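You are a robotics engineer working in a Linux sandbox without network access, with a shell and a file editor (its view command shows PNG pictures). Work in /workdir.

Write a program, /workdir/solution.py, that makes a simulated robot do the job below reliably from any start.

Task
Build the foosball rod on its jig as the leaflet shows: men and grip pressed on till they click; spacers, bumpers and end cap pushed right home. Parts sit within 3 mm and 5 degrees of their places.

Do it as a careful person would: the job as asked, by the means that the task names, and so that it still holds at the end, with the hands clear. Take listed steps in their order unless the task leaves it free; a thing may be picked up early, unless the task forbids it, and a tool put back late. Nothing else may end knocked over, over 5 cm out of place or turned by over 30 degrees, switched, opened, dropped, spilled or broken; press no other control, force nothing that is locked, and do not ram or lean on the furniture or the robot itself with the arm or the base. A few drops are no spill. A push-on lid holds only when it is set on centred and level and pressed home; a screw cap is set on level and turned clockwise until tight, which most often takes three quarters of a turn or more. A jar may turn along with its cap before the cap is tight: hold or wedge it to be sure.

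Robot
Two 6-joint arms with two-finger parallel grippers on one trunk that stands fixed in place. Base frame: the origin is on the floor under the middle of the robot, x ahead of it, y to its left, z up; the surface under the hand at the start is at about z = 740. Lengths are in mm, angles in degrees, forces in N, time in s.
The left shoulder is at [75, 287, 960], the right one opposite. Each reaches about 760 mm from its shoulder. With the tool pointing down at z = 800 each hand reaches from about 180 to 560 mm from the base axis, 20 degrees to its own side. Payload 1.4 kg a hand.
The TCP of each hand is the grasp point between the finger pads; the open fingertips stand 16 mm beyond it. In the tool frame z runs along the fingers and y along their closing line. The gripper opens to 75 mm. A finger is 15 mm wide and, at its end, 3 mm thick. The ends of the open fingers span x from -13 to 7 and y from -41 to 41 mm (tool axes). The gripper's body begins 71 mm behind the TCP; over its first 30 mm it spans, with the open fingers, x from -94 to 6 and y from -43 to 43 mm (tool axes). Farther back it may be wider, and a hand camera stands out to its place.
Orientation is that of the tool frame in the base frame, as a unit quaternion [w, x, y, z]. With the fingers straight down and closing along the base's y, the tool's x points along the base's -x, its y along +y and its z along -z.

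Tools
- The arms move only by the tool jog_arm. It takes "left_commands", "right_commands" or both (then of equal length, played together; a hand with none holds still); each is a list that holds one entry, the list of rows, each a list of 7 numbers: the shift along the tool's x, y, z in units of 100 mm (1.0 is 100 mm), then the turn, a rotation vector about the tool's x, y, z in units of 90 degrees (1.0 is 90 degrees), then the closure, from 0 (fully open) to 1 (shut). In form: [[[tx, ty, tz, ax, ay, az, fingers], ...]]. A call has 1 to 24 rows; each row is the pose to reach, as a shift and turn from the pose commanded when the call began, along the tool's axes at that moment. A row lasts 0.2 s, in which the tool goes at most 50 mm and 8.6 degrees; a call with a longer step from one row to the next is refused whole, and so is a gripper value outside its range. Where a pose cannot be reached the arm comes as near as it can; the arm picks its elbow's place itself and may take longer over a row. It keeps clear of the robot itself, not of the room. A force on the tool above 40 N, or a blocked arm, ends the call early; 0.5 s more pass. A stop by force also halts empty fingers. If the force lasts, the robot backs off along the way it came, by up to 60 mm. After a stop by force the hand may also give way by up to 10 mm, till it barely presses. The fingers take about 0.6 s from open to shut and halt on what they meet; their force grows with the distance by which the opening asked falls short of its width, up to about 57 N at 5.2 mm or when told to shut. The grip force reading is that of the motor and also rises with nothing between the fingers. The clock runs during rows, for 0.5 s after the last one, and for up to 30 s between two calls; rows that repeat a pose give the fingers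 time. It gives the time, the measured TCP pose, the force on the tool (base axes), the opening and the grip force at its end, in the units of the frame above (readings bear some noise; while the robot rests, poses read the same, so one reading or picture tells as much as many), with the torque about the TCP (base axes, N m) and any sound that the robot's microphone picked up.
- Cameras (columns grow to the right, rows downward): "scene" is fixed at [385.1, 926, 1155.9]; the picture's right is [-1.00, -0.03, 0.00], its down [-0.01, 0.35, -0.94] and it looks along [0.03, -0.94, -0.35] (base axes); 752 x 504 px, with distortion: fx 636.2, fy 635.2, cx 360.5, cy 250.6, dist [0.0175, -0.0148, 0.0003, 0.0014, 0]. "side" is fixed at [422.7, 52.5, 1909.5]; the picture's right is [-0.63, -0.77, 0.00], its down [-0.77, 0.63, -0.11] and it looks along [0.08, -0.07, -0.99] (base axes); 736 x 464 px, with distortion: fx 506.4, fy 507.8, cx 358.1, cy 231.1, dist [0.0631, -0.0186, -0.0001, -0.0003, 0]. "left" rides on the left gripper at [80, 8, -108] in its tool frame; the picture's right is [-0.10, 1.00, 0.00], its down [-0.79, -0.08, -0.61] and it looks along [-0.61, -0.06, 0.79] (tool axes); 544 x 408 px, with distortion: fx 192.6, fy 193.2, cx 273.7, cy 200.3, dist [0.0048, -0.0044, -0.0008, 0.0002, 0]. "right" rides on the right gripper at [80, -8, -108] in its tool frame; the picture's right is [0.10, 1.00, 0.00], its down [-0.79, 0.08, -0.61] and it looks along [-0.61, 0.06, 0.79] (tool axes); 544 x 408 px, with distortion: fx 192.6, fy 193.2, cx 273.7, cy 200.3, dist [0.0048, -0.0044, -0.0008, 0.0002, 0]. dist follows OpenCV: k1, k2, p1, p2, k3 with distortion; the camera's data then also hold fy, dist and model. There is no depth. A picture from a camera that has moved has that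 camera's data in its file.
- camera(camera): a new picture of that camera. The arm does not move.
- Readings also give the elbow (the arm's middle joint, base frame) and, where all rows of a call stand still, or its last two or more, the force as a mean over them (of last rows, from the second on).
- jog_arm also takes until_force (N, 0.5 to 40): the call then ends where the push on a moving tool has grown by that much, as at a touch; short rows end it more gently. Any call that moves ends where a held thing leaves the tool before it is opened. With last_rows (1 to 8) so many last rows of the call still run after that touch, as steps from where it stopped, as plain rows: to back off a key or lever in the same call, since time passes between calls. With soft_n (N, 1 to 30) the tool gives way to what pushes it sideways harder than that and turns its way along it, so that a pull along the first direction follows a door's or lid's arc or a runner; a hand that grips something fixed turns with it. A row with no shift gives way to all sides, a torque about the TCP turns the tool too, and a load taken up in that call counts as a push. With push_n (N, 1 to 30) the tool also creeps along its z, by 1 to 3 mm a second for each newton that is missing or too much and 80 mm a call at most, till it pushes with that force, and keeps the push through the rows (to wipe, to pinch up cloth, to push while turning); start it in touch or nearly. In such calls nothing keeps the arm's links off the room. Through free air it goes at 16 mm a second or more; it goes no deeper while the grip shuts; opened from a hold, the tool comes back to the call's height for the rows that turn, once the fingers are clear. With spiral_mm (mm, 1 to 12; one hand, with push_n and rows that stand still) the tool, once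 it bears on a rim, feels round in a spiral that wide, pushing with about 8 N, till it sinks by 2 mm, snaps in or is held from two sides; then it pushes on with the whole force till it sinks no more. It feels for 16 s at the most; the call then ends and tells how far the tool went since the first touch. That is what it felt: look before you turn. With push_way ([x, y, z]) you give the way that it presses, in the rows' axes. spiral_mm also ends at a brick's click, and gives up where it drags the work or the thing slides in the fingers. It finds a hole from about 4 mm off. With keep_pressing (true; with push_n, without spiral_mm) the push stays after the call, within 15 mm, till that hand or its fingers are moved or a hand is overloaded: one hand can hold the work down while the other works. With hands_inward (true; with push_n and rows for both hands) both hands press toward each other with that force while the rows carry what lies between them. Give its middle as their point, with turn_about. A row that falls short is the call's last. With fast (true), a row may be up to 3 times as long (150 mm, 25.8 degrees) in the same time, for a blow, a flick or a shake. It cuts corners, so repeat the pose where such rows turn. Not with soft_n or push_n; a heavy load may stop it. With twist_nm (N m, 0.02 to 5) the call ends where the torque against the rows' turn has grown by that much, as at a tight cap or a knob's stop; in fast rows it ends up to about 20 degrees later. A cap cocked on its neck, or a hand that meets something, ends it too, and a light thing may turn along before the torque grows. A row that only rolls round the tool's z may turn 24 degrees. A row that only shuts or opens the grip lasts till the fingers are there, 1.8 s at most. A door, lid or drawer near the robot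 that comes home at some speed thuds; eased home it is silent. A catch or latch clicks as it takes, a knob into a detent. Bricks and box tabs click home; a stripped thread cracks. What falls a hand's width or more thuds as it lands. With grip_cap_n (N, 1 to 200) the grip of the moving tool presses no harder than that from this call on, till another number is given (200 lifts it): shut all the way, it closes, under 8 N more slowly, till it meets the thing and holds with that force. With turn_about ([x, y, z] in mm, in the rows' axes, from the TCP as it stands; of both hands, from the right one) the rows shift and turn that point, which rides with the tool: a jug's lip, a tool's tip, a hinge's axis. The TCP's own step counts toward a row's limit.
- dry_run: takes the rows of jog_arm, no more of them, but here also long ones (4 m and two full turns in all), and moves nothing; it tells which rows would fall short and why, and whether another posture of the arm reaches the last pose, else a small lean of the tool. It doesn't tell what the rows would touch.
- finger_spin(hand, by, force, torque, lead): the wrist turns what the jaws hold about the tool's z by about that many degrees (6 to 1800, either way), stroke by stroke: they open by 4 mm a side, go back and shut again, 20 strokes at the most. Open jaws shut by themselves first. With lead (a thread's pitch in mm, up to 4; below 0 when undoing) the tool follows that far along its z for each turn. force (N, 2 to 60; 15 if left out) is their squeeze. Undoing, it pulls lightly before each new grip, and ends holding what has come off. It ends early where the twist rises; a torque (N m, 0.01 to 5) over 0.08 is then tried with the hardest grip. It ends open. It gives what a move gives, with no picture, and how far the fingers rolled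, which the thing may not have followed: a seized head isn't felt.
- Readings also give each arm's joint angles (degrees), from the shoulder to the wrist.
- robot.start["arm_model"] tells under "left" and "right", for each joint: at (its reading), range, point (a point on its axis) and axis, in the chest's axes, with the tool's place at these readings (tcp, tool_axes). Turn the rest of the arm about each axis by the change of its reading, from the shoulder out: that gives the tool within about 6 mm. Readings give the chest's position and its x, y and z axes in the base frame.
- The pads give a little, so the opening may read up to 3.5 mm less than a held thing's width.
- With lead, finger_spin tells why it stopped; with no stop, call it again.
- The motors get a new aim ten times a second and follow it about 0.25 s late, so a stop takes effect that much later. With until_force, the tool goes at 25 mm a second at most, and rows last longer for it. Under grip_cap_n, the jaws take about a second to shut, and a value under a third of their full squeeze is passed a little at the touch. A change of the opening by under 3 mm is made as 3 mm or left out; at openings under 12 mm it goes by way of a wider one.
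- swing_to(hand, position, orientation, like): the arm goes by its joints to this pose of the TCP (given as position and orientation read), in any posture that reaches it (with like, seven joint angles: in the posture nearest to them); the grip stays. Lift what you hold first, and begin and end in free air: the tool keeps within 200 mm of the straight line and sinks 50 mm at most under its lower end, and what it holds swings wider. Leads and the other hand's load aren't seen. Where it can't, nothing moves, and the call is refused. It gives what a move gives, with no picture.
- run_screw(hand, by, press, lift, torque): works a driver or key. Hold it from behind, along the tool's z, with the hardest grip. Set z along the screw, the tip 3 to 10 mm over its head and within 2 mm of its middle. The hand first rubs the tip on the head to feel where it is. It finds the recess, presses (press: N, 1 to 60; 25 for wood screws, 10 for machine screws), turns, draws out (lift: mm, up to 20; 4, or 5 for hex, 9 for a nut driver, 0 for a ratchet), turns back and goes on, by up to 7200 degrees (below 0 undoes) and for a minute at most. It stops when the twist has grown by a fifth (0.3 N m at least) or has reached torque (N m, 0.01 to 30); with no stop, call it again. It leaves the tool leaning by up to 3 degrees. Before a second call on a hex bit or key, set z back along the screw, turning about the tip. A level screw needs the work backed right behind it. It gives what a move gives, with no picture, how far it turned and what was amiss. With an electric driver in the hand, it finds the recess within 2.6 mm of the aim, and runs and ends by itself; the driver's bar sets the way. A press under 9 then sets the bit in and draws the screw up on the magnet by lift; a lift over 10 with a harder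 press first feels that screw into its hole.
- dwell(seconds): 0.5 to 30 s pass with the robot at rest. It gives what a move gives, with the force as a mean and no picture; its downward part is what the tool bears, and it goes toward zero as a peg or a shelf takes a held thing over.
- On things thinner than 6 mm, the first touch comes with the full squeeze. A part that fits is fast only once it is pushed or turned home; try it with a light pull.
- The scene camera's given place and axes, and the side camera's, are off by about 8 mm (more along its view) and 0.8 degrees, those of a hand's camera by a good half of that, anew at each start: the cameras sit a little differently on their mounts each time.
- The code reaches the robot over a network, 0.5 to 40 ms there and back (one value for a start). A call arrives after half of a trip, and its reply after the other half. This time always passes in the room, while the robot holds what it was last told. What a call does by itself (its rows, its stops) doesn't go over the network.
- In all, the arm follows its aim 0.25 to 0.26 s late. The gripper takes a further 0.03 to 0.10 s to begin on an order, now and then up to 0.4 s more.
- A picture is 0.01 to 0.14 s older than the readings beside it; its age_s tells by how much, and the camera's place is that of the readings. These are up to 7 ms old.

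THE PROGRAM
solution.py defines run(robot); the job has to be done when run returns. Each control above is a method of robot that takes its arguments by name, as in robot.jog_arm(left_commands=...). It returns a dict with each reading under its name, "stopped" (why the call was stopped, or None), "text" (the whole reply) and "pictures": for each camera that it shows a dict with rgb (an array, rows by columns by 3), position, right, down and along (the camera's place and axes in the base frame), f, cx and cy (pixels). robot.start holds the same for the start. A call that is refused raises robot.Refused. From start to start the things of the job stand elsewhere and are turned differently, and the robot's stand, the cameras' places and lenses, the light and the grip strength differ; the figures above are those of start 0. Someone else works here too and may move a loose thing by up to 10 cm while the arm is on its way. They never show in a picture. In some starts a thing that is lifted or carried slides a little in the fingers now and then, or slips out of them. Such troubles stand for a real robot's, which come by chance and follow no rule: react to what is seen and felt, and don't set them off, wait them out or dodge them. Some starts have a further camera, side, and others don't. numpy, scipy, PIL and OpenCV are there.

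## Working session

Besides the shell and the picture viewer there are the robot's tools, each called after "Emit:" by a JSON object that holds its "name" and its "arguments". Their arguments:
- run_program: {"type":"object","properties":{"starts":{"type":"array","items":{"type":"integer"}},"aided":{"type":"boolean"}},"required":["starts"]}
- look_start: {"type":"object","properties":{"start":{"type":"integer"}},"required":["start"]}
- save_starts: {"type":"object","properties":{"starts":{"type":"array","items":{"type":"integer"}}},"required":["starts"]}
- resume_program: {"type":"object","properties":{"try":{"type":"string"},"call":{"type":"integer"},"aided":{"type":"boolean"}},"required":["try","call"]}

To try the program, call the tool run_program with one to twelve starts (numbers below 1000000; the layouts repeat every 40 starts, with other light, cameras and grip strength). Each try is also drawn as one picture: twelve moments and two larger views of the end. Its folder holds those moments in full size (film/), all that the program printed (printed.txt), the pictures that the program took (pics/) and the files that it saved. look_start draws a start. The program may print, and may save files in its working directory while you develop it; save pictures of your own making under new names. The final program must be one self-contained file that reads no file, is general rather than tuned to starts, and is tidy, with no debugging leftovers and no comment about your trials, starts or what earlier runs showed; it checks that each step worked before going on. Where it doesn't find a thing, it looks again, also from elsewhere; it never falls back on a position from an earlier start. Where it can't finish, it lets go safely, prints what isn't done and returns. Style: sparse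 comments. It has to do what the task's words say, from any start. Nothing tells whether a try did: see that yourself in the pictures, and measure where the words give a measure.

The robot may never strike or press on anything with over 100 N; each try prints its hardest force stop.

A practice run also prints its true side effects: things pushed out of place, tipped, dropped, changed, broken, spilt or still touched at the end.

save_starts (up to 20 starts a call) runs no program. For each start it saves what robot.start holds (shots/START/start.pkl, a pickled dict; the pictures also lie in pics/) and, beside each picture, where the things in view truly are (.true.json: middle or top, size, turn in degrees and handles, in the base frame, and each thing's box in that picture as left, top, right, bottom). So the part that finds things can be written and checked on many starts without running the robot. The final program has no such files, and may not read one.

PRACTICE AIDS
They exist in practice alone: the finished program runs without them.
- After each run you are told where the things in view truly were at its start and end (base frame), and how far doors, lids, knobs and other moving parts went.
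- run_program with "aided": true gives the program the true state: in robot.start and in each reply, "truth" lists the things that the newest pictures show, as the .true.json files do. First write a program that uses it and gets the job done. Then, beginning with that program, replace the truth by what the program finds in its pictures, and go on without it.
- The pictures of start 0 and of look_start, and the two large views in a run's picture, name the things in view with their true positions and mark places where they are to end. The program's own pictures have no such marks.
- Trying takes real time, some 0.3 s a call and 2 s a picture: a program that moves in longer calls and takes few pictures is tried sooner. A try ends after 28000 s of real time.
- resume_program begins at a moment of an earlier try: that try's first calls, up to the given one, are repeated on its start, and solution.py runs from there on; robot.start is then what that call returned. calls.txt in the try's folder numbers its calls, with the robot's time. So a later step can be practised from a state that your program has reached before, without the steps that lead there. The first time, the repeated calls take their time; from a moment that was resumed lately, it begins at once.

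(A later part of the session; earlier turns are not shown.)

```bash
cd /workdir; wc -l src/*.py; cat src/a_base.py src/c_shapes.py
```

```text
  154 src/a_base.py
  297 src/b_vision.py
   91 src/c_shapes.py
  209 src/d_arm.py
  162 src/e_plan.py
  266 src/f_find.py
  212 src/g_job.py
  437 src/h_steps.py
 1828 total
"""Builds the foosball rod on its jig with two soft arms, guided by edge fits of known shapes."""
import functools
import itertools

import cv2
import numpy as np
from scipy import ndimage
from scipy.linalg import block_diag
from scipy.optimize import linear_sum_assignment
from scipy.spatial import ConvexHull
from scipy.spatial.transform import Rotation

EX, EY, EZ = np.eye(3)
ORIGIN = np.zeros(3)
SIDE = {"left": 1, "right": -1}
norm = np.linalg.norm


class Trouble(Exception):
    """A step did not go as it should."""


# ---------------------------------------------------------------- poses (mm, degrees; also in stacks)

def turn(vector):
    vector = np.radians(np.asarray(vector, float))
    return Rotation.from_rotvec(vector.reshape(-1, 3)).as_matrix().reshape(vector.shape + (3,))


def rotvec(R):
    return np.degrees(Rotation.from_matrix(R[..., :3, :3].reshape(-1, 3, 3)).as_rotvec()).reshape(R.shape[:-2] + (3,))


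def pose(p=ORIGIN, R=np.eye(3)):
    p = np.asarray(p, float)
    M = np.zeros(np.broadcast_shapes(p.shape[:-1], R.shape[:-2]) + (4, 4))
    M[..., :3, :3], M[..., :3, 3], M[..., 3, 3] = R[..., :3, :3], p, 1
    return M


def spin(axis, angle):
    return pose(R=turn(np.multiply.outer(angle, axis)))


def rx(angle):
    return spin(EX, angle)


def ry(angle):
    return spin(EY, angle)


def rz(angle):
    return spin(EZ, angle)


def place(M):
    return M[..., :3, 3]


def inv(M):
    R = np.swapaxes(M[..., :3, :3], -1, -2)
    return pose(-(R @ M[..., :3, 3:])[..., 0], R)


def carry(M, points):
    points = np.asarray(points, float)
    return points @ np.swapaxes(M[..., :3, :3], -1, -2) + (place(M) if points.ndim == 1 else place(M)[..., None, :])


def shifted(M, d):
    return pose(place(M) + d, M)


def twist(x, centre):
    """The motion that shifts by x[:3] and turns by x[3:] about centre."""
    R = turn(x[..., 3:6])
    return pose(centre + x[..., :3] - R @ centre, R)


def gap(A, B):
    """Shift and turn, in world axes, that take pose B to pose A."""
    return np.concatenate([place(A) - place(B), rotvec(A @ inv(B))], -1)


def nudged(M, x):
    x = np.asarray(x, float)
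    return pose(place(M) + x[..., :3], turn(x[..., 3:]) @ M[..., :3, :3])


def unit(v):
    return v / np.maximum(norm(v, axis=-1, keepdims=True), 1e-9)


def angle(x, y):
    return np.degrees(np.arctan2(y, x))


def wrap(a):
    return (a + 180) % 360 - 180


def cos(a):
    return np.cos(np.radians(a))


def sin(a):
    return np.sin(np.radians(a))


def spread(shift, tilt, axes=np.eye(3)):
    """Covariance of a twist from its standard deviations along the given axes."""
    A = np.kron(np.eye(2), axes[:3, :3])
    return A @ np.diag(np.r_[np.broadcast_to(shift, 3), np.broadcast_to(tilt, 3)] ** 2) @ A.T


def grid(*axes):
    return np.array(list(itertools.product(*axes)), float)


DOWN = ry(180)

# ---------------------------------------------------------------- arm kinematics

LIMITS = np.array([[-140, 140], [-80, 112], [20, 170], [-86, 86], [6, 174], [-116, 116]])


def links(q, s):
    """Frames of the six joints and of the tool, in the base frame; s is 1 for the left arm, -1 for the right."""
    q = np.moveaxis(q, -1, 0)
    steps = (pose([60, 300 * s, 960], rz(-s * q[0])), pose([20, 0, 0], ry(q[1])), pose([0, 0, 264], ry(q[2] - 90)),
             pose([245, 0, 60], ry(q[3])), pose([74, 0, 0], rz(s * (q[4] - 90))), pose([35.3, 0, 0], rx(-s * q[5])),
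             pose([131, 0, -44], ry(90)))
    return list(itertools.accumulate(steps, np.matmul))


def joint_axes(frames, s):
    return np.stack([F[..., :3, :3] @ a for F, a in zip(frames, (-s * EZ, EY, EY, EY, s * EZ, -s * EX))], -2)


def joints(M, s):
    """Joint angles, elbow up, for a tool pose, and the mm of reach to spare."""
    wx, wy, wz = np.moveaxis(carry(M, [-44, 0, -166.3]) - [60, 300 * s, 960], -1, 0)
    yaw = angle(wx, wy)
    R = rz(-yaw) @ M
    pitch, swing = angle(R[..., 0, 2], -R[..., 2, 2]), np.degrees(np.arcsin(np.clip(R[..., 1, 2], -1, 1)))
    x, z = np.hypot(wx, wy) - 20 - 74 * cos(pitch), wz + 74 * sin(pitch)
    d, fore = np.hypot(x, z), np.hypot(245, 60)
    bend = np.degrees(np.arccos(np.clip((d * d - 264 ** 2 - fore ** 2) / (2 * 264 * fore), -1, 1)))
    shoulder = angle(z, x) - angle(264 + fore * cos(bend), fore * sin(bend))
    elbow = bend + angle(245, 60)
    R = rz(-swing) @ ry(-pitch) @ R
    return np.stack([-s * yaw, shoulder, elbow, wrap(pitch - shoulder - elbow + 90), 90 + s * swing,
                     -s * angle(R[..., 1, 1], R[..., 2, 1])], -1), 264 + fore - d


# ---------------------------------------------------------------- the things, in the jig's frame
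# Its origin is on the table under the middle nest; x points to the men's heads and y along the rod.

NESTS = np.arange(-240.0, 241, 120)
AXIS = 47.4
ROD_END = 465.0
ROD_REST = pose([84, 0, 30])
HOMES = {"spacer": 260, "bumper": 275, "cap": 456, "grip": 441.5}
CRADLES = {"spacer": (-185, 365, 28.6), "bumper": (-185, 420, 29), "cap": (-121, 395, 28.2), "grip": (-121, 395, 30.6)}


def jig_shape():
    parts = [box(-85.1, 49.1, -279.8, 279.8, 0, 11.1), box(74.3, 93.7, -288, 288, 0, 4)]
    screws = [(x, y, 11.4) for x in (-70.4, 34.4) for y in (-180, 180)]
    for y in NESTS:
        nest = [box(-21.2, 19.1, -14.9, 14.9, 11, 33.4), box(-72, -60.3, -10.9, 10.9, 11, 40.2),
                box(-24.1, -21.2, -19, 19, 11, 36.5), box(19.1, 21.9, -19, 19, 11, 36.5)]
        nest += [box(*x, s * 16.2, s * 19, 11, 36.5) for x in ((-21.2, -12.7), (12.1, 19.1)) for s in (-1, 1)]
        parts += [p + [0, y, 0] for p in nest]
    for s in (-1, 1):
        parts.append(box(-197.3, -110.6, s * 350.3, s * 439.8, 0, 3.3))
        screws += [(-155.4, s * y, 3.6) for y in (365, 425)]
        for t in (-1, 1):
            parts += [box(84 + t * 7.7, 84 + t * 19.4, s * 288, s * 312, 0, 30.4),
                      box(-185 + t * 8, -185 + t * 10.5, s * 356.5, s * 373.5, 3.3, 17.6),
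                      box(-185 + t * 8, -185 + t * 10.5, s * 406.3, s * 433.7, 3.3, 17.6),
                      box(-121 + t * 7, -121 + t * 9.5, 379, 411, 3.3, 17.6) if s > 0 else
                      box(-121 + t * 7.5, -121 + t * 10, -438.5, -351, 3.3, 16.3)]
    return Shape([(p, WOOD) for p in parts], [(circle(3.3, 0, 12) + at, EZ, STEEL) for at in screws])


def rod_shape():
    parts = [(carry(rx(-90), cylinder(7.95, y, y + 155)), STEEL) for y in np.arange(-ROD_END, ROD_END, 155)]
    pin = np.r_[cylinder(2, -10.5, 10.5, 12), cylinder(0.8, -12.5, 12.5, 12)]
    return Shape(parts + [(pin + [0, y, 0], BLACK) for y in NESTS])


def shell_shape(striped):
    """Half a man, lying as it is fitted, with its origin where the rod's axis will pass."""
    arc = [(8.27 * cos(a), -8.27 * sin(a)) for a in (0, 30, 60, 90)]
    sections = []
    for s, end in ((-1, -20.05), (1, 18.2)):
        sections.append([(end, 0), (s * 8.27, 0), (s * 8.27, -14), (end, -14)])
        sections += [[(s * x0, z0), (s * x1, z1), (s * x1, -14), (s * x0, -14)] for (x0, z0), (x1, z1) in zip(arc, arc[1:])]
    parts = [np.array([(x, y, z) for x, z in section for y in (-15.07, 15.07)]) for section in sections]
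    head = np.vstack([circle(cos(e), -sin(e), 20) for e in (0, 22, 45, 67)] + [-EZ])
    parts += [np.r_[grid([-20.05], (-11.8, 11.8), (-8.8, 0)), grid([-55.6], (-7.4, 7.4), (-5.5, 0))],
              box(-75.8, -55.6, -10.8, 10.8, -6.3, 0), box(18.2, 24, -5.1, 5.1, -4.6, 0), head * [10.7, 10.7, 8.5] + [29.9, 0, 0]]
    marks = [(circle(2.5, -8, 12), EZ, BLACK), (circle(2.5, -14, 12)[::-1], -EZ, BLACK)]
    if striped:
        marks += [(grid(x, (-13.9, 13.9), [-14])[[0, 1, 3, 2]], -EZ, WHITE) for x in ((-15.2, -7.6), (6.75, 14.4))]
    M = rx(180 * striped)
    return Shape([(carry(M, p), RED) for p in parts], [(carry(M, p), carry(M, n), m) for p, n, m in marks])


def tube_shape(radius, half, material, bore=0, back=0.0, front=0.0, squash=1.0):
    """A ring or sleeve with its mouth toward z, chamfered at the back and the front and squashed along its y."""
    outer = np.array([circle(radius - back, -half), circle(radius, back - half), circle(radius, half - front), circle(radius - front, half)])
    inner = cylinder(bore, -half, half).reshape(2, 24, 3)
    parts = [np.r_[outer[:, np.arange(k, k + 3) % 24].reshape(-1, 3), inner[:, [k, (k + 2) % 24]].reshape(-1, 3)]
             for k in range(0, 24, 2)] if bore else [outer.reshape(-1, 3)]
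    shape = Shape([(p * [1, squash, 1], material) for p in parts])
    shape.radius, shape.half, shape.bore = radius, half, bore
    return shape


JIG, ROD = jig_shape(), rod_shape()
TUBES = {"spacer": (13.5, 5, WHITE, 8.5), "bumper": (13.6, 10, BLACK, 8.3, 1.2, 1.2),
         "cap": (12.4, 13, BLACK, 0, 2.2), "grip": (16.1, 57, BLACK, 0, 3.5)}
SHAPES = {"rod": ROD, "plain": shell_shape(False), "striped": shell_shape(True), **{k: tube_shape(*v) for k, v in TUBES.items()}}

# Sections of a finger in the tool's frame: z, x of its back edge, thickness.
SECTIONS = np.array([[16, -6.2, 1.7], [-13, -27.2, 7], [-48, -48, 21.6]])


def finger_shape(s):
    cuts = [np.array([(7, 0.2, z), (x, 0.2, z), (7, t, z), (x, t if z > 0 else t / 2, z)]) * [1, s, 1] for z, x, t in SECTIONS]
    return Shape([(np.r_[a, b], FINGER) for a, b in zip(cuts, cuts[1:])])


FINGERS = {s: finger_shape(s) for s in (-1, 1)}
SLIDER = Shape([(box(-70, 7, -14, 14, -75, -48), FINGER)])
PALM = Shape([(box(-94, 7, -43, 43, -101, -65), FINGER)])


def hand_bodies(M, width):
    """The two fingers, then the rest of the gripper."""
    return ([(FINGERS[s], M @ pose([0, s * width / 2, 0])) for s in (-1, 1)]
            + [(SLIDER, M @ pose([0, s * (width / 2 + 13.5), 0])) for s in (-1, 1)] + [(PALM, M)])
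```

```bash
cd /workdir; cat src/b_vision.py
```

```text
# ---------------------------------------------------------------- shapes and their edges

TABLE, WOOD, RED, WHITE, BLACK, STEEL, FINGER = range(7)
CONTRASTS = (BLACK, FINGER), (WHITE,), (RED,), (STEEL,)
SWELL = np.array([0.4, 0.4, 0.3, 1.0])  # pixels by which blur and sheen may shift such edges


def box(x0, x1, y0, y1, z0, z1):
    return grid((x0, x1), (y0, y1), (z0, z1))


def circle(r, z, n=24):
    a = np.arange(n) * 360 / n
    return np.c_[r * cos(a), r * sin(a), np.full(n, float(z))]


def cylinder(r, z0, z1, n=24):
    return np.r_[circle(r, z0, n), circle(r, z1, n)]


class Shape:
    """Convex parts as (corners, material) and flat marks as (corners, normal, material)."""

    def __init__(self, parts, marks=(), step=1.5):
        corners, edges, self.planes = [], [], []
        count = 0
        for points, _ in parts:
            hull = ConvexHull(points)
            n = hull.equations[:, :3]
            self.planes.append(hull.equations[np.unique(np.round(hull.equations, 3) + 0.0, axis=0, return_index=True)[1]])
            for i, (simplex, others) in enumerate(zip(hull.simplices, hull.neighbors)):
                for k, j in enumerate(others):
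                    if j > i and n[i] @ n[j] < 0.9995:
                        edges.append((*(np.delete(simplex, k) + count), *n[i], *n[j], -1))
            corners.append(points)
            count += len(points)
        for points, normal, material in marks:
            edges += [(count + i, count + (i + 1) % len(points), *normal, *normal, material) for i in range(len(points))]
            corners.append(points)
            count += len(points)
        self.parts, self.material = zip(*parts)
        self.corners = np.vstack(corners)
        self.middles = np.array([(p.min(0) + p.max(0)) / 2 for p in self.parts])
        self.radii = np.array([norm(p - c, axis=1).max() for p, c in zip(self.parts, self.middles)])
        self.hull = self.corners[ConvexHull(self.corners).vertices]
        edges = np.array(edges)
        a, b = self.corners[edges[:, :2].T.astype(int)]
        pieces = np.ceil(norm(b - a, axis=1) / step).astype(int)
        which = np.repeat(np.arange(len(edges)), pieces)
        share = np.concatenate([(np.arange(k) + 0.5) / k for k in pieces])[:, None]
        self.points, self.tangents = a[which] + share * (b - a)[which], unit(b - a)[which]
        self.lengths = (norm(b - a, axis=1) / pieces)[which]
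        self.n1, self.n2, self.mark = edges[which, 2:5], edges[which, 5:8], edges[which, 8].astype(int)
        self.smooth = ((self.n1 * self.n2).sum(1) > 0.86) & (self.mark < 0)
        self.lot = np.arange(len(which)) * 0.618034 % 1


def cast(bodies, eye, rays):
    """Distance, material and normal of the first hit of each unit ray on (shape, pose) bodies."""
    best, material, normal = np.full(len(rays), np.inf), np.zeros(len(rays), int), np.tile(EZ, (len(rays), 1))
    for shape, M in bodies:
        start, local = (eye - place(M)) @ M[:3, :3], rays @ M[:3, :3]
        to = shape.middles - start
        near = (to ** 2).sum(1) - np.maximum(local @ to.T, 0) ** 2 < shape.radii ** 2
        for k in np.flatnonzero(near.any(0)):
            i, planes = np.flatnonzero(near[:, k]), shape.planes[k]
            slope = local[i] @ planes[:, :3].T + 1e-12
            t = -(planes[:, :3] @ start + planes[:, 3]) / slope
            entries = np.where(slope < 0, t, -np.inf)
            entry = entries.max(1)
            hit = (entry > 0) & (entry < np.where(slope > 0, t, np.inf).min(1)) & (entry < best[i])
            i = i[hit]
            best[i], material[i], normal[i] = entry[hit], shape.material[k], planes[entries[hit].argmax(1), :3] @ M[:3, :3].T
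    return best, material, normal


class View:
    """A picture with its lens, the camera's pose, the bodies in its way and the channels in which edges are sought."""

    def __init__(self, picture):
        self.rgb = picture["rgb"]
        self.f = np.array([picture["f"], picture.get("fy", picture["f"])])
        self.c = np.array([picture["cx"], picture["cy"]])
        self.dist = np.asarray(picture.get("dist", np.zeros(5)), float)
        u, _, v = np.linalg.svd(np.array([picture["right"], picture["down"], picture["along"]]).T)
        self.pose = pose(picture["position"], u @ v)
        self.size = np.array(self.rgb.shape[1::-1])
        self.hand = []
        r, g, b = np.moveaxis(cv2.GaussianBlur(self.rgb.astype(np.float32), (0, 0), 0.6), 2, 0)
        self.light = (r + g + b) / 3
        level = np.percentile(self.light, 70)
        self.bright = np.log(self.light + 0.6 * level)
        self.red = (r - 1.6 * g + 0.6 * b) / (r + 0.15 * level)
        self.warm = (r - b) / (self.light + 0.4 * level)
        self.blue = np.log(b + 0.6 * level)
        gx, gy = (cv2.Sobel(self.bright, cv2.CV_32F, *d) / 8 for d in ((1, 0), (0, 1)))
        self.grain = [cv2.GaussianBlur(c / (gx * gx + gy * gy + 0.02 ** 2), (0, 0), 1.5) for c in (gx * gx - gy * gy, 2 * gx * gy)]

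    @property
    def eye(self):
        return place(self.pose)

    def free(self):
        """1 at the pixels that the hand doesn't hide."""
        return 1 - cv2.dilate(self.outline(self.hand), np.ones((5, 5))).astype(np.float32)

    def project(self, points):
        p = (points - self.eye) @ self.pose[:3, :3]
        z = np.maximum(p[..., 2], 1e-3)
        x, y = np.clip(p[..., 0] / z, -2.5, 2.5), np.clip(p[..., 1] / z, -2.5, 2.5)
        k1, k2, p1, p2, k3 = self.dist
        s = np.minimum(x * x + y * y, 1.1 * ((self.size / self.f / 2) ** 2).sum())
        radial = 1 + s * (k1 + s * (k2 + s * k3))
        return np.stack([x * radial + 2 * p1 * x * y + p2 * (s + 2 * x * x),
                         y * radial + 2 * p2 * x * y + p1 * (s + 2 * y * y)], -1) * self.f + self.c

    def rays(self, pixels):
        K = np.array([[self.f[0], 0, self.c[0]], [0, self.f[1], self.c[1]], [0, 0, 1]])
        xy = cv2.undistortPoints(np.asarray(pixels, float).reshape(-1, 1, 2), K, self.dist)[:, 0]
        return unit(np.c_[xy, np.ones(len(xy))]) @ self.pose[:3, :3].T

    def on_plane(self, pixels, z):
        d = self.rays(pixels)
        return self.eye + d * ((z - self.eye[2]) / np.minimum(d[:, 2], -1e-3))[:, None]

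    def inside(self, pixels, margin=2):
        return ((pixels > margin) & (pixels < self.size - 1 - margin)).all(-1)

    def sample(self, channel, pixels):
        count = pixels.size // 2
        rows = np.resize(pixels.astype(np.float32), (count // 1024 + 1, 1024, 2))
        values = cv2.remap(channel, rows, None, cv2.INTER_LINEAR, borderMode=cv2.BORDER_REPLICATE)
        return values.ravel()[:count].reshape(pixels.shape[:-1])

    def lined_up(self, pixels, across):
        """From -1 to 1, how well the picture's lines at those pixels have the given normals."""
        u, v = np.moveaxis(across, -1, 0)
        a, b = (self.sample(channel, pixels) for channel in self.grain)
        return (a * (u * u - v * v) + b * 2 * u * v) * self.inside(pixels)

    def outline(self, bodies):
        """The pixels that the bodies cover."""
        mask = np.zeros(self.rgb.shape[:2], np.uint8)
        for shape, M in bodies:
            for part in shape.parts:
                points = carry(M, part)
                if ((points - self.eye) @ self.pose[:3, 2]).min() > 1:
                    cv2.fillConvexPoly(mask, cv2.convexHull(np.round(self.project(points) * 8).astype(np.int32)), 1, shift=3)
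        return mask


class Edges:
    """The visible edge points of some bodies, with the material on either side of each."""

    def __init__(self, view, bodies, others=(), spacing=2.5, most=900):
        eye, found = view.eye, []
        for shape, M in bodies:
            to_eye = carry(inv(M), eye) - shape.points
            a, b = (shape.n1 * to_eye).sum(1) > 0, (shape.n2 * to_eye).sum(1) > 0
            i = np.flatnonzero(np.where(shape.smooth, a != b, a | b))
            p = carry(M, shape.points[i])
            uv = view.project(p)
            along = view.project(p + 0.2 * shape.tangents[i] @ M[:3, :3].T) - uv
            size = norm(along, axis=1) * 5 * shape.lengths[i]
            keep = view.inside(uv) & ((p - eye) @ view.pose[:3, 2] > 15)
            found.append(np.c_[p, uv, unit(along), shape.lot[i] / (size + 1e-9), shape.mark[i]][keep])
        found = np.vstack(found)
        found = found[found[:, 7] < 1 / spacing]
        found = found[np.argsort(found[:, 7])[:most * 4]]
        everything = [*bodies, *others, *view.hand]
        depth = norm(found[:, :3] - eye, axis=1)
        found = found[cast(everything, eye, unit(found[:, :3] - eye))[0] > depth - 0.35][:int(most * 1.5)]
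        uv, across, mark = found[:, 3:5], found[:, [6, 5]] * [1, -1], found[:, 8].astype(int)
        sides, keep = np.zeros((len(found), 2), int), np.zeros(len(found), bool)
        if len(found):
            (t0, m0, n0), (t1, m1, n1) = (cast(everything, eye, view.rays(uv + s * across)) for s in (-0.8, 0.8))
            jump = np.abs(np.minimum(t0, 1e4) - np.minimum(t1, 1e4)) > 0.06 * norm(found[:, :3] - eye, axis=1)
            # Marks run anticlockwise round their normal, which tells the side they lie on.
            sides = np.c_[m0, np.where(mark >= 0, mark, m1)]
            keep = (m0 != m1) | ((n0 * n1).sum(1) < 0.85) | jump | (mark >= 0)
            keep &= ~np.isin(sides, (BLACK, FINGER)).all(1)
        keep &= np.cumsum(keep) <= most
        self.view, self.points, self.uv, self.across, self.sides = view, found[keep, :3], uv[keep], across[keep], sides[keep]

    def slopes(self, centre):
        """Pixels that each point moves across its edge per unit of twist about centre."""
        view = self.view
        p = carry(inv(view.pose), self.points)
        n = self.across * view.f
        g = np.c_[n, -(n * p[:, :2]).sum(1) / p[:, 2]] / p[:, 2:] @ view.pose[:3, :3].T
        return np.c_[g, np.radians(np.cross(self.points - centre, g))]

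    def swells(self):
        """Pixels that each point moves when the thing of each contrast looks a pixel fatter than it is."""
        side = np.stack([np.isin(self.sides, materials).astype(int) @ [1, -1] for materials in CONTRASTS], 1)
        return side * (np.cumsum(side != 0, 1) == 1)

    def strengths(self, offsets):
        """How much like its edge the picture is at each of the half-pixel offsets across it."""
        view = self.view
        t = np.r_[offsets[0] - 0.5, offsets, offsets[-1] + 0.5]
        pixels = self.uv[:, None] + t[:, None] * self.across[:, None]
        along = self.across[:, None, ::-1] * [1, -1]

        def rise(channel, rows):
            v = sum(view.sample(channel, pixels[rows] + k * along[rows]) for k in (-1, 0, 1)) / 3
            return v[:, 2:] - v[:, :-2]

        out = np.zeros((len(pixels), len(offsets)), np.float32)
        sides = self.swells()
        for side, channel, scale in zip(sides.T, (view.bright, view.blue, view.red, view.warm), (0.07, -0.1, -0.05, 0.06)):
            rows = side != 0
            if rows.any():
                out[rows] = np.maximum(rise(channel, rows) * side[rows, None] / scale, 0)
        rows = ~sides.any(1)
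        if rows.any():
            out[rows] = np.abs(rise(view.bright, rows)) / 0.035
        return out * view.inside(pixels[:, 1:-1], 0)


def peaks(edges, reach=4):
    """Offsets and weights of the edge-like peaks across each point, of no weight where there is none."""
    t = np.arange(-reach - 0.5, reach + 1, 0.5)
    s = np.vstack([e.strengths(t) for e in edges])
    a, b, c = s[:, :-2], s[:, 1:-1], s[:, 2:]
    top = (b > a) & (b >= c) & (b > 0.2)
    return t[1:-1] + 0.25 * (a - c) / np.minimum(a - 2 * b + c, -1e-6) * top, top * b ** 2 / (1 + b ** 1.5)


def search(edges, J, cov, rng):
    """The twist within the prior that lays most edge points on edges, by narrowing random trials."""
    some = rng.permutation(len(J))[:400]
    root = np.linalg.cholesky(cov + 1e-8 * np.eye(6))
    J = (J[some] @ root).astype(np.float32)
    wide = np.percentile(norm(J, axis=1), 80)
    if wide < 0.7:
        return np.zeros(6)
    reach = min(np.ceil(3 * wide) + 2, 70)
    t = np.arange(-reach, reach + 0.5, 0.5)
    s = np.vstack([e.strengths(t) for e in edges])[some] ** 2
    s = s / (1 + s)
    s = s - ndimage.uniform_filter1d(s, 31, axis=1, mode="nearest") * 0.7
    rows = np.arange(len(s)) * len(t)
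    trials, scale = rng.standard_normal((4000, 6)) * 1.2, 1.0
    for _ in range(9):
        scale *= 0.6
        blur = max(1.0, wide * scale * 0.6)
        smooth = ndimage.gaussian_filter1d(s, blur, axis=1, mode="constant").ravel() * blur ** 0.5
        at = np.clip((trials.astype(np.float32) @ J.T - t[0]) * 2 + 0.5, 0, len(t) - 1).astype(np.int32)
        best = trials[np.argsort(0.4 * (trials ** 2).sum(1) - smooth[at + rows].sum(1))[:40]]
        if wide * scale < 0.3:
            break
        a, b, c = best[rng.integers(40, size=(3, 1200))]
        trials = np.r_[best, a + (b - c) * 0.5 + rng.standard_normal((1200, 6)) * scale * 0.3]
    return root @ best[0]


class Fit:
    """Moves bodies as one, within a prior on their twist about centre, till their edges match the views."""

    def __init__(self, views, bodies, centre, cov, others=(), riders=(), most=900, seek=True):
        rng = np.random.default_rng(0)
        prior = np.linalg.inv(cov + 1e-8 * np.eye(6))
        x, swell, info, left = np.zeros(6), np.zeros(4), prior, cov
        for stage in range(0 if seek else 2, 4):
            M = twist(x, centre)
            edges = [Edges(view, [(s, M @ P) for s, P in bodies], [*others, *((s, M @ P) for s, P in riders)], most=most)
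                     for view in views]
            J = np.vstack([e.slopes(centre + x[:3]) for e in edges])
            self.count, self.score = len(J), 0.0
            if self.count < 12:
                break
            if stage < 2:
                x = x + search(edges, J, left, rng)
                left = np.linalg.inv(prior + J.T @ J / len(J) / 2.5 ** 2)
                continue
            offsets, weights = peaks(edges)
            J, d = np.c_[J, np.vstack([e.swells() for e in edges])], np.r_[np.zeros(6), swell]
            for sigma in (1.5, 1.2, 0.9, 0.7) if stage == 2 else (0.8, 0.6, 0.6):
                w = weights * np.exp(-0.5 * ((offsets - (J @ d)[:, None]) / sigma) ** 2)
                aim, w = (w * offsets).sum(1) / (w.sum(1) + 1e-9), w.sum(1) / (w.sum(1) + 0.35)
                # Neighbouring points err together, so many of them count for few.
                k = w / (0.8 ** 2 + 0.002 * len(w))
                info = block_diag(prior, np.diag(SWELL ** -2)) + J.T @ (J * k[:, None])
                d = np.linalg.solve(info, J.T @ (k * aim) - np.r_[prior @ x, np.zeros(4)])
            x, swell, self.score = x + d[:6], d[6:], w.mean()
        self.x, self.move, self.cov = x, twist(x, centre), np.linalg.inv(info)[:6, :6]
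        self.swell = swell  #D
        self.surprise = float(np.sqrt(x @ prior @ x))


def best_fit(views, bodies, centre, cov, others=(), most=500):
    """The better of a fit close to where the bodies are thought to be and one after a search."""
    return max((Fit(views, bodies, centre, cov * share, others, most=most) for share in (0.25, 1)), key=lambda fit: fit.score)
```

```bash
cd /workdir; cat src/d_arm.py src/e_plan.py
```

```text
# ---------------------------------------------------------------- one arm

# Base shift and tilt, joint offsets, joint sag, tool error, and the error that is left at this posture.
ARM_ERRORS = np.r_[25, 25, 15, 0.7, 0.7, 1.5, 1, 1, 1, 3, 3, 3, 0, 0.2, 0.3, 0.6, 0.3, 0.3,
                   1.2, 1.2, 1.2, 0.5, 0.5, 0.5, 0.9, 0.9, 0.9, 0.15, 0.15, 0.15]
STIFFNESS = np.array([80, 80, 80, 10, 10, 10])  # N m a radian
LAG = np.array([0.1, 0.38, 0.06, 0.06, 0.2, 0.1])  # degrees that friction holds each joint back


def between(A, B, count):
    """Poses on the straight way from A to B, without A."""
    return nudged(A, np.outer(np.arange(1, count + 1) / count, gap(B, A)))


class Arm:
    """Moves a hand in the jig's frame, through a model of its readings' errors that pictures keep up to date."""

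    def __init__(self, robot, name):
        self.robot, self.name, self.s = robot, name, SIDE[name]
        self.base, self.errors, self.cov = np.eye(4), np.zeros(30), np.diag(ARM_ERRORS ** 2)
        self.read(robot.start)
        self.aim, self.seen_at = self.reading, self.q
        self.opening, self.load = self.width, 0.0
        self.held = self.taken = self.in_hand = None
        self.stay()
        self.told_mount = inv(self.reading) @ View(robot.start["pictures"][name]).pose
        self.mount, self.mount_cov = self.told_mount, spread(4, 0.45)

    def read(self, reply):
        w, *xyz = reply[self.name + "_orientation"]
        self.reading = pose(reply[self.name + "_position"], Rotation.from_quat([*xyz, w]).as_matrix())
        self.width = reply[self.name + "_gripper_width"]
        self.force = self.base[:3, :3] @ reply.get(self.name + "_mean force", reply[self.name + "_ft_force"])

    @property
    def q(self):
        return joints(self.reading, self.s)[0]

    @property
    def tool(self):
        return self.model(self.q, self.errors)

    def sag(self, q):
        """The lever of the hand's weight about each joint."""
        frames = links(q, self.s)
        levers = carry(frames[-1], [-40, 0, -90])[..., None, :] - np.stack([place(F) for F in frames[:6]], -2)
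        return (np.cross(EZ, levers) * joint_axes(frames, self.s)).sum(-1) / 150

    def ends(self, x):
        return self.base @ twist(x[..., :6], np.array([60, 300 * self.s, 960])), twist(x[..., 18:24], ORIGIN)

    def model(self, q, x):
        base, tip = self.ends(x)
        return nudged(base @ links(q + x[..., 6:12] + x[..., 12:18] * self.sag(q), self.s)[-1] @ tip, x[..., 24:])

    def solve(self, M):
        """The joint readings at which the tool is truly at M, and the reach to spare."""
        base, tip = self.ends(self.errors)
        q, spare = joints(inv(base) @ nudged(M, -self.errors[24:]) @ inv(tip), self.s)
        q = q - self.errors[6:12]
        return q - self.errors[12:18] * self.sag(q), spare

    def strain(self, M):
        """A cost that grows near the arm's limits and is infinite beyond them."""
        q, spare = self.solve(M)
        room = np.minimum(q - LIMITS[:, 0], LIMITS[:, 1] - q).min(-1)
        return np.where((room > 0) & (spare > 4), 4 / (spare + 1e-3) + 1 / (room + 1), np.inf)

    # -------- sight

    def view(self):
        view = View(self.robot.camera(camera=self.name)["pictures"][self.name])
        self.reading = view.pose @ inv(self.told_mount)
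        return view

    def find_fingers(self, view, width):
        view.pose, bodies = self.mount, hand_bodies(np.eye(4), width)
        fit = Fit([view], bodies[:2], ORIGIN, self.mount_cov, bodies[2:])
        if fit.score > 0.35:
            self.mount, self.mount_cov = inv(fit.move) @ self.mount, fit.cov + spread(0.3, 0.05)

    def pose_view(self, view, q, width):
        tool = self.model(q, self.errors)
        view.pose, view.hand = tool @ self.mount, hand_bodies(tool, width)
        return tool

    def locate(self, view, q, width, landmarks, others):
        """Corrects the model by how the landmarks lie in a picture taken at the joint readings q."""
        keep = np.r_[np.ones(24), np.full(6, 0.9 * np.exp(-norm(q - self.seen_at) / 25))]
        self.errors, self.seen_at = self.errors * keep, q
        self.cov = self.cov * np.outer(keep, keep) + np.diag(ARM_ERRORS ** 2 * (1 - keep ** 2))
        tool = self.pose_view(view, q, width)
        H = gap(tool, self.model(q, self.errors + np.eye(30) * 0.01)).T / 0.01
        S = H @ self.cov @ H.T
        fit = Fit([view], landmarks, place(tool), S * 1.5, riders=others)
        if fit.score > 0.3:
            gain = self.cov @ H.T @ np.linalg.inv(S)
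            for _ in range(3):
                self.errors = self.errors + gain @ gap(self.model(q, self.errors), inv(fit.move) @ tool)
            self.cov = self.cov - gain @ (S - fit.cov / 1.5) @ gain.T
            self.pose_view(view, q, width)
        return fit

    # -------- motion

    def give(self, q, force):
        """How far beyond q the soft joints have to be sent for the tool to press with that force."""
        frames = links(q, self.s)
        point = place(self.in_hand) if self.held and self.held.kind != "rod" else ORIGIN
        levers = carry(frames[-1], point)[..., None, :] - np.stack([place(F) for F in frames[:6]], -2)
        force = np.asarray(force, float) @ self.base[:3, :3]
        return np.degrees((np.cross(levers, force[..., None, :]) * joint_axes(frames, self.s)).sum(-1) / 1000 / STIFFNESS)

    def strength(self, M, way):
        """The force that way with which the tool can press at M before the arm counts as blocked."""
        return 16.3 / np.abs(self.give(self.solve(M)[0], way)).max(-1)

    def orders(self, poses, force=ORIGIN):
        """The joint angles to ask for on the way through the poses."""
        q = np.clip(self.solve(np.array(poses))[0], *(LIMITS + [-1, 1]).T)
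        leads = []
        for step in np.diff(np.r_[[self.asked], q], axis=0):
            self.heading = np.clip(self.heading + step / 0.15, -1, 1)
            leads.append(self.heading * LAG)
        self.goal, self.asked = poses[-1], q[-1]
        return q + leads + self.give(q, force + EZ * self.load) + self.trim

    def inch(self, shifts, point=ORIGIN):
        """Changes of the joint angles that shift a point of the tool a little without the shoulder, which sticks most."""
        tip, q = pose(point), self.q
        J = gap(self.model(q + np.eye(6) * 0.01, self.errors) @ tip, self.tool @ tip).T * [[100], [100], [100], [120], [120], [120]]
        return shifts @ np.linalg.solve(J.T @ J + np.diag([0.1, 900, 0.1, 0.1, 0.1, 0.1]), J[:3].T).T

    def way(self, M, step=12):
        """Poses on the straight way from where the hand was last sent to M."""
        d = gap(M, self.goal)
        return [*between(self.goal, M, int(max(norm(d[:3]) / step, norm(d[3:]) / 6)) + 1), M]

    def follow(self, poses, force=ORIGIN, wobble=0, **options):
        return play({self: self.orders(poses, force) + wobble}, **options)

    def slide(self, M, step=12, force=ORIGIN):
        return self.follow(self.way(M, step), force)

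    def grip(self, opening, force=200):
        return grip([self], opening, force)

    def stay(self):
        """Takes the place where the hand is as the one where it should be."""
        self.goal, self.asked, self.heading, self.trim = self.tool, self.q, np.zeros(6), np.zeros(6)


def play(tracks, **options):
    """Plays joint angles, as many for each arm, as rows. Returns the last reply."""
    arms = list(tracks)
    rows, last = [], np.array([arm.aim for arm in arms])
    for aims in np.stack([links(np.array(tracks[arm]), arm.s)[-1] for arm in arms], 1):
        step = gap(aims, last)
        count = int(max(norm(step[:, :3], axis=1).max() / 47, norm(step[:, 3:], axis=1).max() / 8.3)) + 1
        rows += [nudged(last, step * (k + 1) / count) for k in range(count)]
        last = aims
    for i in range(0, len(rows), 24):
        commands = {}
        for k, arm in enumerate(arms):
            steps = inv(arm.aim) @ np.array(rows[i:i + 24])[:, k]
            closure = np.full(len(steps), np.clip(1 - arm.opening / 75, 0, 1))
            commands[arm.name + "_commands"] = [np.c_[place(steps) / 100, rotvec(steps) / 90, closure].tolist()]
        reply = arms[0].robot.jog_arm(**commands, **options)
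        for arm, aim in zip(arms, rows[i:i + 24][-1]):
            arm.read(reply)
            arm.aim = aim
            if reply["stopped"]:
                arm.aim = arm.reading
                arm.stay()
        if reply["stopped"]:
            print("  STOP", reply["stopped"][:150])  #D
            break
    return reply


def grip(arms, opening, force=200):
    for arm in arms:
        arm.opening = opening
    return play({arm: [joints(arm.aim, arm.s)[0]] for arm in arms}, grip_cap_n=force)


def move(goals, step=12, force=ORIGIN):
    """Takes the hands straight to their goals, in step with each other."""
    count = max(len(arm.way(M, step)) for arm, M in goals.items()) - 1
    return play({arm: arm.orders([*between(arm.goal, M, count), M], force) for arm, M in goals.items()})


def settle(goals, within, tries=4, point=ORIGIN):
    """Edges the hands on till that point of each is within so many mm, along each axis, of where its goal has it."""
    if max(norm(gap(M, arm.goal) * [1, 1, 1, 3, 3, 3]) for arm, M in goals.items()) > 5:
        move(goals, 6)
    for arm, M in goals.items():
        q = arm.solve(M)[0]
        arm.goal, arm.asked, arm.trim = M, q, arm.trim + arm.asked - q
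    for k in range(tries + 1):
        misses = np.array([carry(M, point) - carry(arm.tool, point) for arm, M in goals.items()])
        if k == tries or norm(misses / within, axis=1).max() < 1:
            print("    settle", k, misses.round(1).tolist())  #D
            return
        for arm, miss in zip(goals, misses):
            arm.trim = arm.trim + arm.inch(np.clip(miss, -5, 5) * (0.8 if k == 0 else 0.6), point)
        play({arm: arm.orders([M]) for arm, M in goals.items()})


# ---------------------------------------------------------------- room for the hand

def skin(corners, step):
    """Points on the faces of an axis-parallel box."""
    low, high = corners.min(0), corners.max(0)
    points = grid(*(np.linspace(a, b, int((b - a) / step) + 2) for a, b in zip(low, high)))
    return points[((points == low) | (points == high)).any(1)]


def finger_points(width):
    z, share, s, outer = grid((16, 13, 9, 4, -2, -9, -17, -27, -37, -47, -58), np.linspace(0, 1, 7), (-1, 1), (0, 1)).T
    back, thick = -6.2 - 1.19 * (16 - z), 1.7 + 0.275 * (16 - z)
    return np.c_[7 + share * (back - 7), s * (width / 2 + outer * thick), z]


def body_points(width):
    wide = max(43, width / 2 + 27)
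    return np.r_[skin(box(-94, 7, -wide, wide, -101, -62), 22), skin(box(68, 94, -20, 20, -122, -95), 14),
                 skin(box(-80, -8, -35, 35, -200, -120), 45)]


class Relief:
    """The heights of what stands on the table, on a millimetre grid, with the leaflet as a slope behind the jig."""

    CORNER = np.array([-400, -760])

    def __init__(self, bodies):
        self.top, self.maps = np.zeros((1520, 760), np.float32), {}
        for p in sorted((carry(M, p) for shape, M in bodies for p in shape.parts), key=lambda p: p[:, 2].max()):
            outline = cv2.convexHull(np.round((p[:, :2] - self.CORNER) * 8).astype(np.int32))
            cv2.fillConvexPoly(self.top, outline, float(p[:, 2].max()), shift=3)
        self.top[360:-360] = np.maximum(self.top[360:-360], np.clip((np.arange(760) + self.CORNER[0] - 145) * 2.2, 0, 330))

    def clearance(self, points, margin):
        """How far the lowest of the points is over whatever lies within margin mm of it."""
        if margin not in self.maps:
            form = cv2.MORPH_ELLIPSE if margin < 5 else cv2.MORPH_RECT
            self.maps[margin] = cv2.dilate(self.top, cv2.getStructuringElement(form, (2 * margin + 1,) * 2))
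        x, y = (np.clip(points[..., k] - self.CORNER[k] + 0.5, 0, self.top.shape[1 - k] - 1).astype(np.int32) for k in (0, 1))
        return (points[..., 2] - self.maps[margin][y, x]).min(-1)

    def crowding(self, tools, width):
        """A cost that grows as the hand at each pose nears other things and is infinite where it would hit them."""
        fingers, body = carry(tools, finger_points(width)), carry(tools, body_points(width))
        return (np.where((self.clearance(fingers, 0) < -0.5) | (self.clearance(body, 8) < 4), np.inf, 0)
                + 0.8 * (self.clearance(fingers, 2) < -0.5) + 0.2 * (self.clearance(fingers, 4) < -0.5))


def tool_at(tip, lean, yaw=0, tilt=0):
    """Tool poses with the middle of the fingertips at tip, leaning away from the camera, tilted sideways and turned."""
    return pose(tip, rz(yaw) @ rx(tilt) @ ry(-np.asarray(lean, float)) @ DOWN) @ pose([-0.4, 0, -16])


def upward(tool):
    """The steepest way that keeps the jaws on either side of what is between them."""
    return unit(EZ - tool[:3, 1] * tool[2, 1])


def access(arm, tools, relief, openings):
    """The cost of bringing the open hand down to each pose."""
    cost = arm.strain(tools)
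    good = np.isfinite(cost)
    if good.any():
        cost[good] += arm.strain(shifted(tools[good], EZ * 40))
    openings = np.broadcast_to(openings, cost.shape)
    for opening in np.unique(openings):
        good = np.isfinite(cost) & (openings == opening)
        if good.any():
            cost[good] += relief.crowding(tools[good], opening)
    return cost


class Grasps:
    """Ways to take a thing: tool poses in its frame, costs, openings, and which of them suit its fitting."""

    def __init__(self, *families):
        columns = zip(*([tools, *np.broadcast_arrays(*rest, tools[:, 0, 0])[:3]] for tools, *rest in families))
        self.tools, self.costs, self.openings, self.final = map(np.concatenate, columns)


def shell_grasps(kind):
    """Best across the torso with the camera over the foot, clear of walls and rod; else askew, or by legs or foot."""
    floor = -14 if kind == "plain" else 0
    lean = np.array([0, 6, 12, 20, 28, 35, 41, 46, 50])
    x = -1 + 0 * lean if kind == "plain" else np.interp(lean, (0, 35, 50), (-18, -11.5, -10.5))
    tips = np.c_[x, 0 * x, floor + (1.5 if kind == "plain" else 2.5) + 6.6 * sin(lean)]
    families = [(tool_at(tips, lean), np.abs(lean - 20) / 100 + extra, opening, True) for opening, extra in ((44, 0), (37, 0.5))]
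    for x, width, extra in ((-4, 30, 0.1), (-36, 20, 0.8), (-66, 22, 1.6)):
        for skew in (0, 20, 35, 50):
            lean, yaw, way = grid((-20, -10, 0, 12, 25, 36, 45, 52), (0, 180), {-skew, skew}).T
            tips = np.c_[x + 0 * lean, 0 * lean, floor + 1.5 + 6.6 * np.abs(sin(lean))]
            opening = min(75, round((width + 16 * sin(skew)) / cos(skew) + 11))
            families.append((tool_at(tips, lean, yaw + way), np.abs(lean - 10) / 100 + extra + skew / 15, opening, False))
    return Grasps(*families)


def tube_grasps(kind):
    """Across the sides, at a slant to the axis that is small for fitting; else, for a ring, by its faces."""
    shape, ways = SHAPES[kind], []
    for slant, lead, cost in ((10, 0.4, 0), (0, 0.4, 0.1), (20, 0.4, 0.1), (-15, 0.4, 1), (30, 0.4, 1), (40, 0.2, 1.2), (50, 0.2, 1.5),
                              (40, 0.7, 1.6), (50, 0.7, 1.9), (70, 0.2, 3), (90, 0.2, 3), (70, 0.9, 3.3), (90, 0.9, 3.3)):
        tip = pose([-7 * cos(slant), 0, shape.half * (1 - lead) - 6.6 * cos(slant)], ry(slant - 90))
        ways.append((tip, cost, 2 * shape.radius, slant <= 50))
        ways.append((rx(180) @ tip, cost + 0.5 * (not shape.bore), 2 * shape.radius, slant <= (50 if shape.bore else 10)))
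    if shape.bore:
        ways += [(rx(flip) @ pose([-2, 0, 0], ry(-90) @ rz(90)), 3, 2 * shape.half, False) for flip in (0, 180)]
    return Grasps(*((rz(np.arange(0, 360, 15)) @ tip @ pose([-0.4, 0, -16]), cost + tight, round(width + room), suits)
                    for tip, cost, width, suits in ways for room, tight in ((14, 0), (7, 0.5))))


def as_gripped(kind, M):
    """How a tube at M in the tool's frame lies once the jaws have shut: its mouth leads and its x points to the hand."""
    axis = M[:3, 2]
    if abs(axis[1]) > 0.7:
        return pose(place(M) * [1, 0, 1], np.c_[-EZ, -EX, EY])
    axis = unit(axis * [1, 0, 1])
    if SHAPES[kind].bore and axis[0] + 0.3 * axis[2] < 0:
        axis = -axis
    y = EY if axis[0] + 0.3 * axis[2] > 0 else -EY
    return pose(place(M) * [1, 0, 1], np.c_[np.cross(y, axis), y, axis])


def on_rod(s, y, roll):
    """Poses of a tube on that side of the rod, its z inward and its x leaning from upright toward the robot."""
    return pose(np.multiply.outer(y, s * EY) + AXIS * EZ, ry(-np.asarray(roll, float)) @ pose(R=np.c_[EZ, -s * EX, -s * EY]))


GRASPS = {kind: tube_grasps(kind) if kind in TUBES else shell_grasps(kind) for kind in SHAPES if kind != "rod"}
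BARE = Relief([])


def hand_points(arm):
    """Points on the hand and what it holds, in the tool's frame."""
    points = [finger_points(max(arm.width, arm.opening))[::3], body_points(75)]
    return np.vstack(points + ([carry(arm.in_hand, arm.held.shape.hull)] if arm.held else []))


def route(arm, M, relief):
    """Poses that lead up, across and down to M, high enough to pass over everything."""
    here, points = arm.goal, hand_points(arm)
    qa, qb = arm.solve(here)[0], arm.solve(M)[0]
    count = int(max(norm(place(M) - place(here)) / 40, np.abs(qb - qa).max() / 7)) + 2
    share = (0.5 - 0.5 * cos(np.arange(count + 1) * 180 / count)) * 0.4 + np.linspace(0, 0.6, count + 1)
    path = pose(place(here) + np.outer(share, place(M) - place(here)), arm.model(qa + np.outer(share, qb - qa), arm.errors))
    lack = 22 - relief.clearance(carry(path, points), 16)
    if lack.max() > 0:
        path[:, 2, 3] = np.maximum(path[:, 2, 3], (path[:, 2, 3] + lack)[lack > 0].max())
    up, down = (int(d / 22 + 0.8) for d in (path[0, 2, 3] - here[2, 3], path[-1, 2, 3] - M[2, 3]))
    return [*(between(here, path[0], up) if up else []), *path, *([path[-1], *between(path[-1], M, down)] if down else []), M, M]


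def viewpoint(arm, point, distance, relief, yaws=(0, -30, 30)):
    """A tool pose whose camera sees the point from as steeply above as the arm allows."""
    lean, yaw, far = grid(np.arange(-15, 46, 7.5), yaws, (1, 1.2)).T
    R = rz(yaw) @ ry(-lean) @ DOWN
    sight = R[:, :3, :3] @ arm.mount[:3, :3] @ unit(np.array([0, -0.33, 1]))
    tools = pose(point - sight * (distance * far)[:, None] - R[:, :3, :3] @ place(arm.mount), R)
    cost = arm.strain(tools) + np.abs(lean) / 40 + np.abs(yaw - yaws[0]) / 150 + (far - 1) * 3
    cost[relief.clearance(carry(tools, hand_points(arm)), 16) < 15] = np.inf
    return tools[cost.argmin()] if np.isfinite(cost.min()) else None
```

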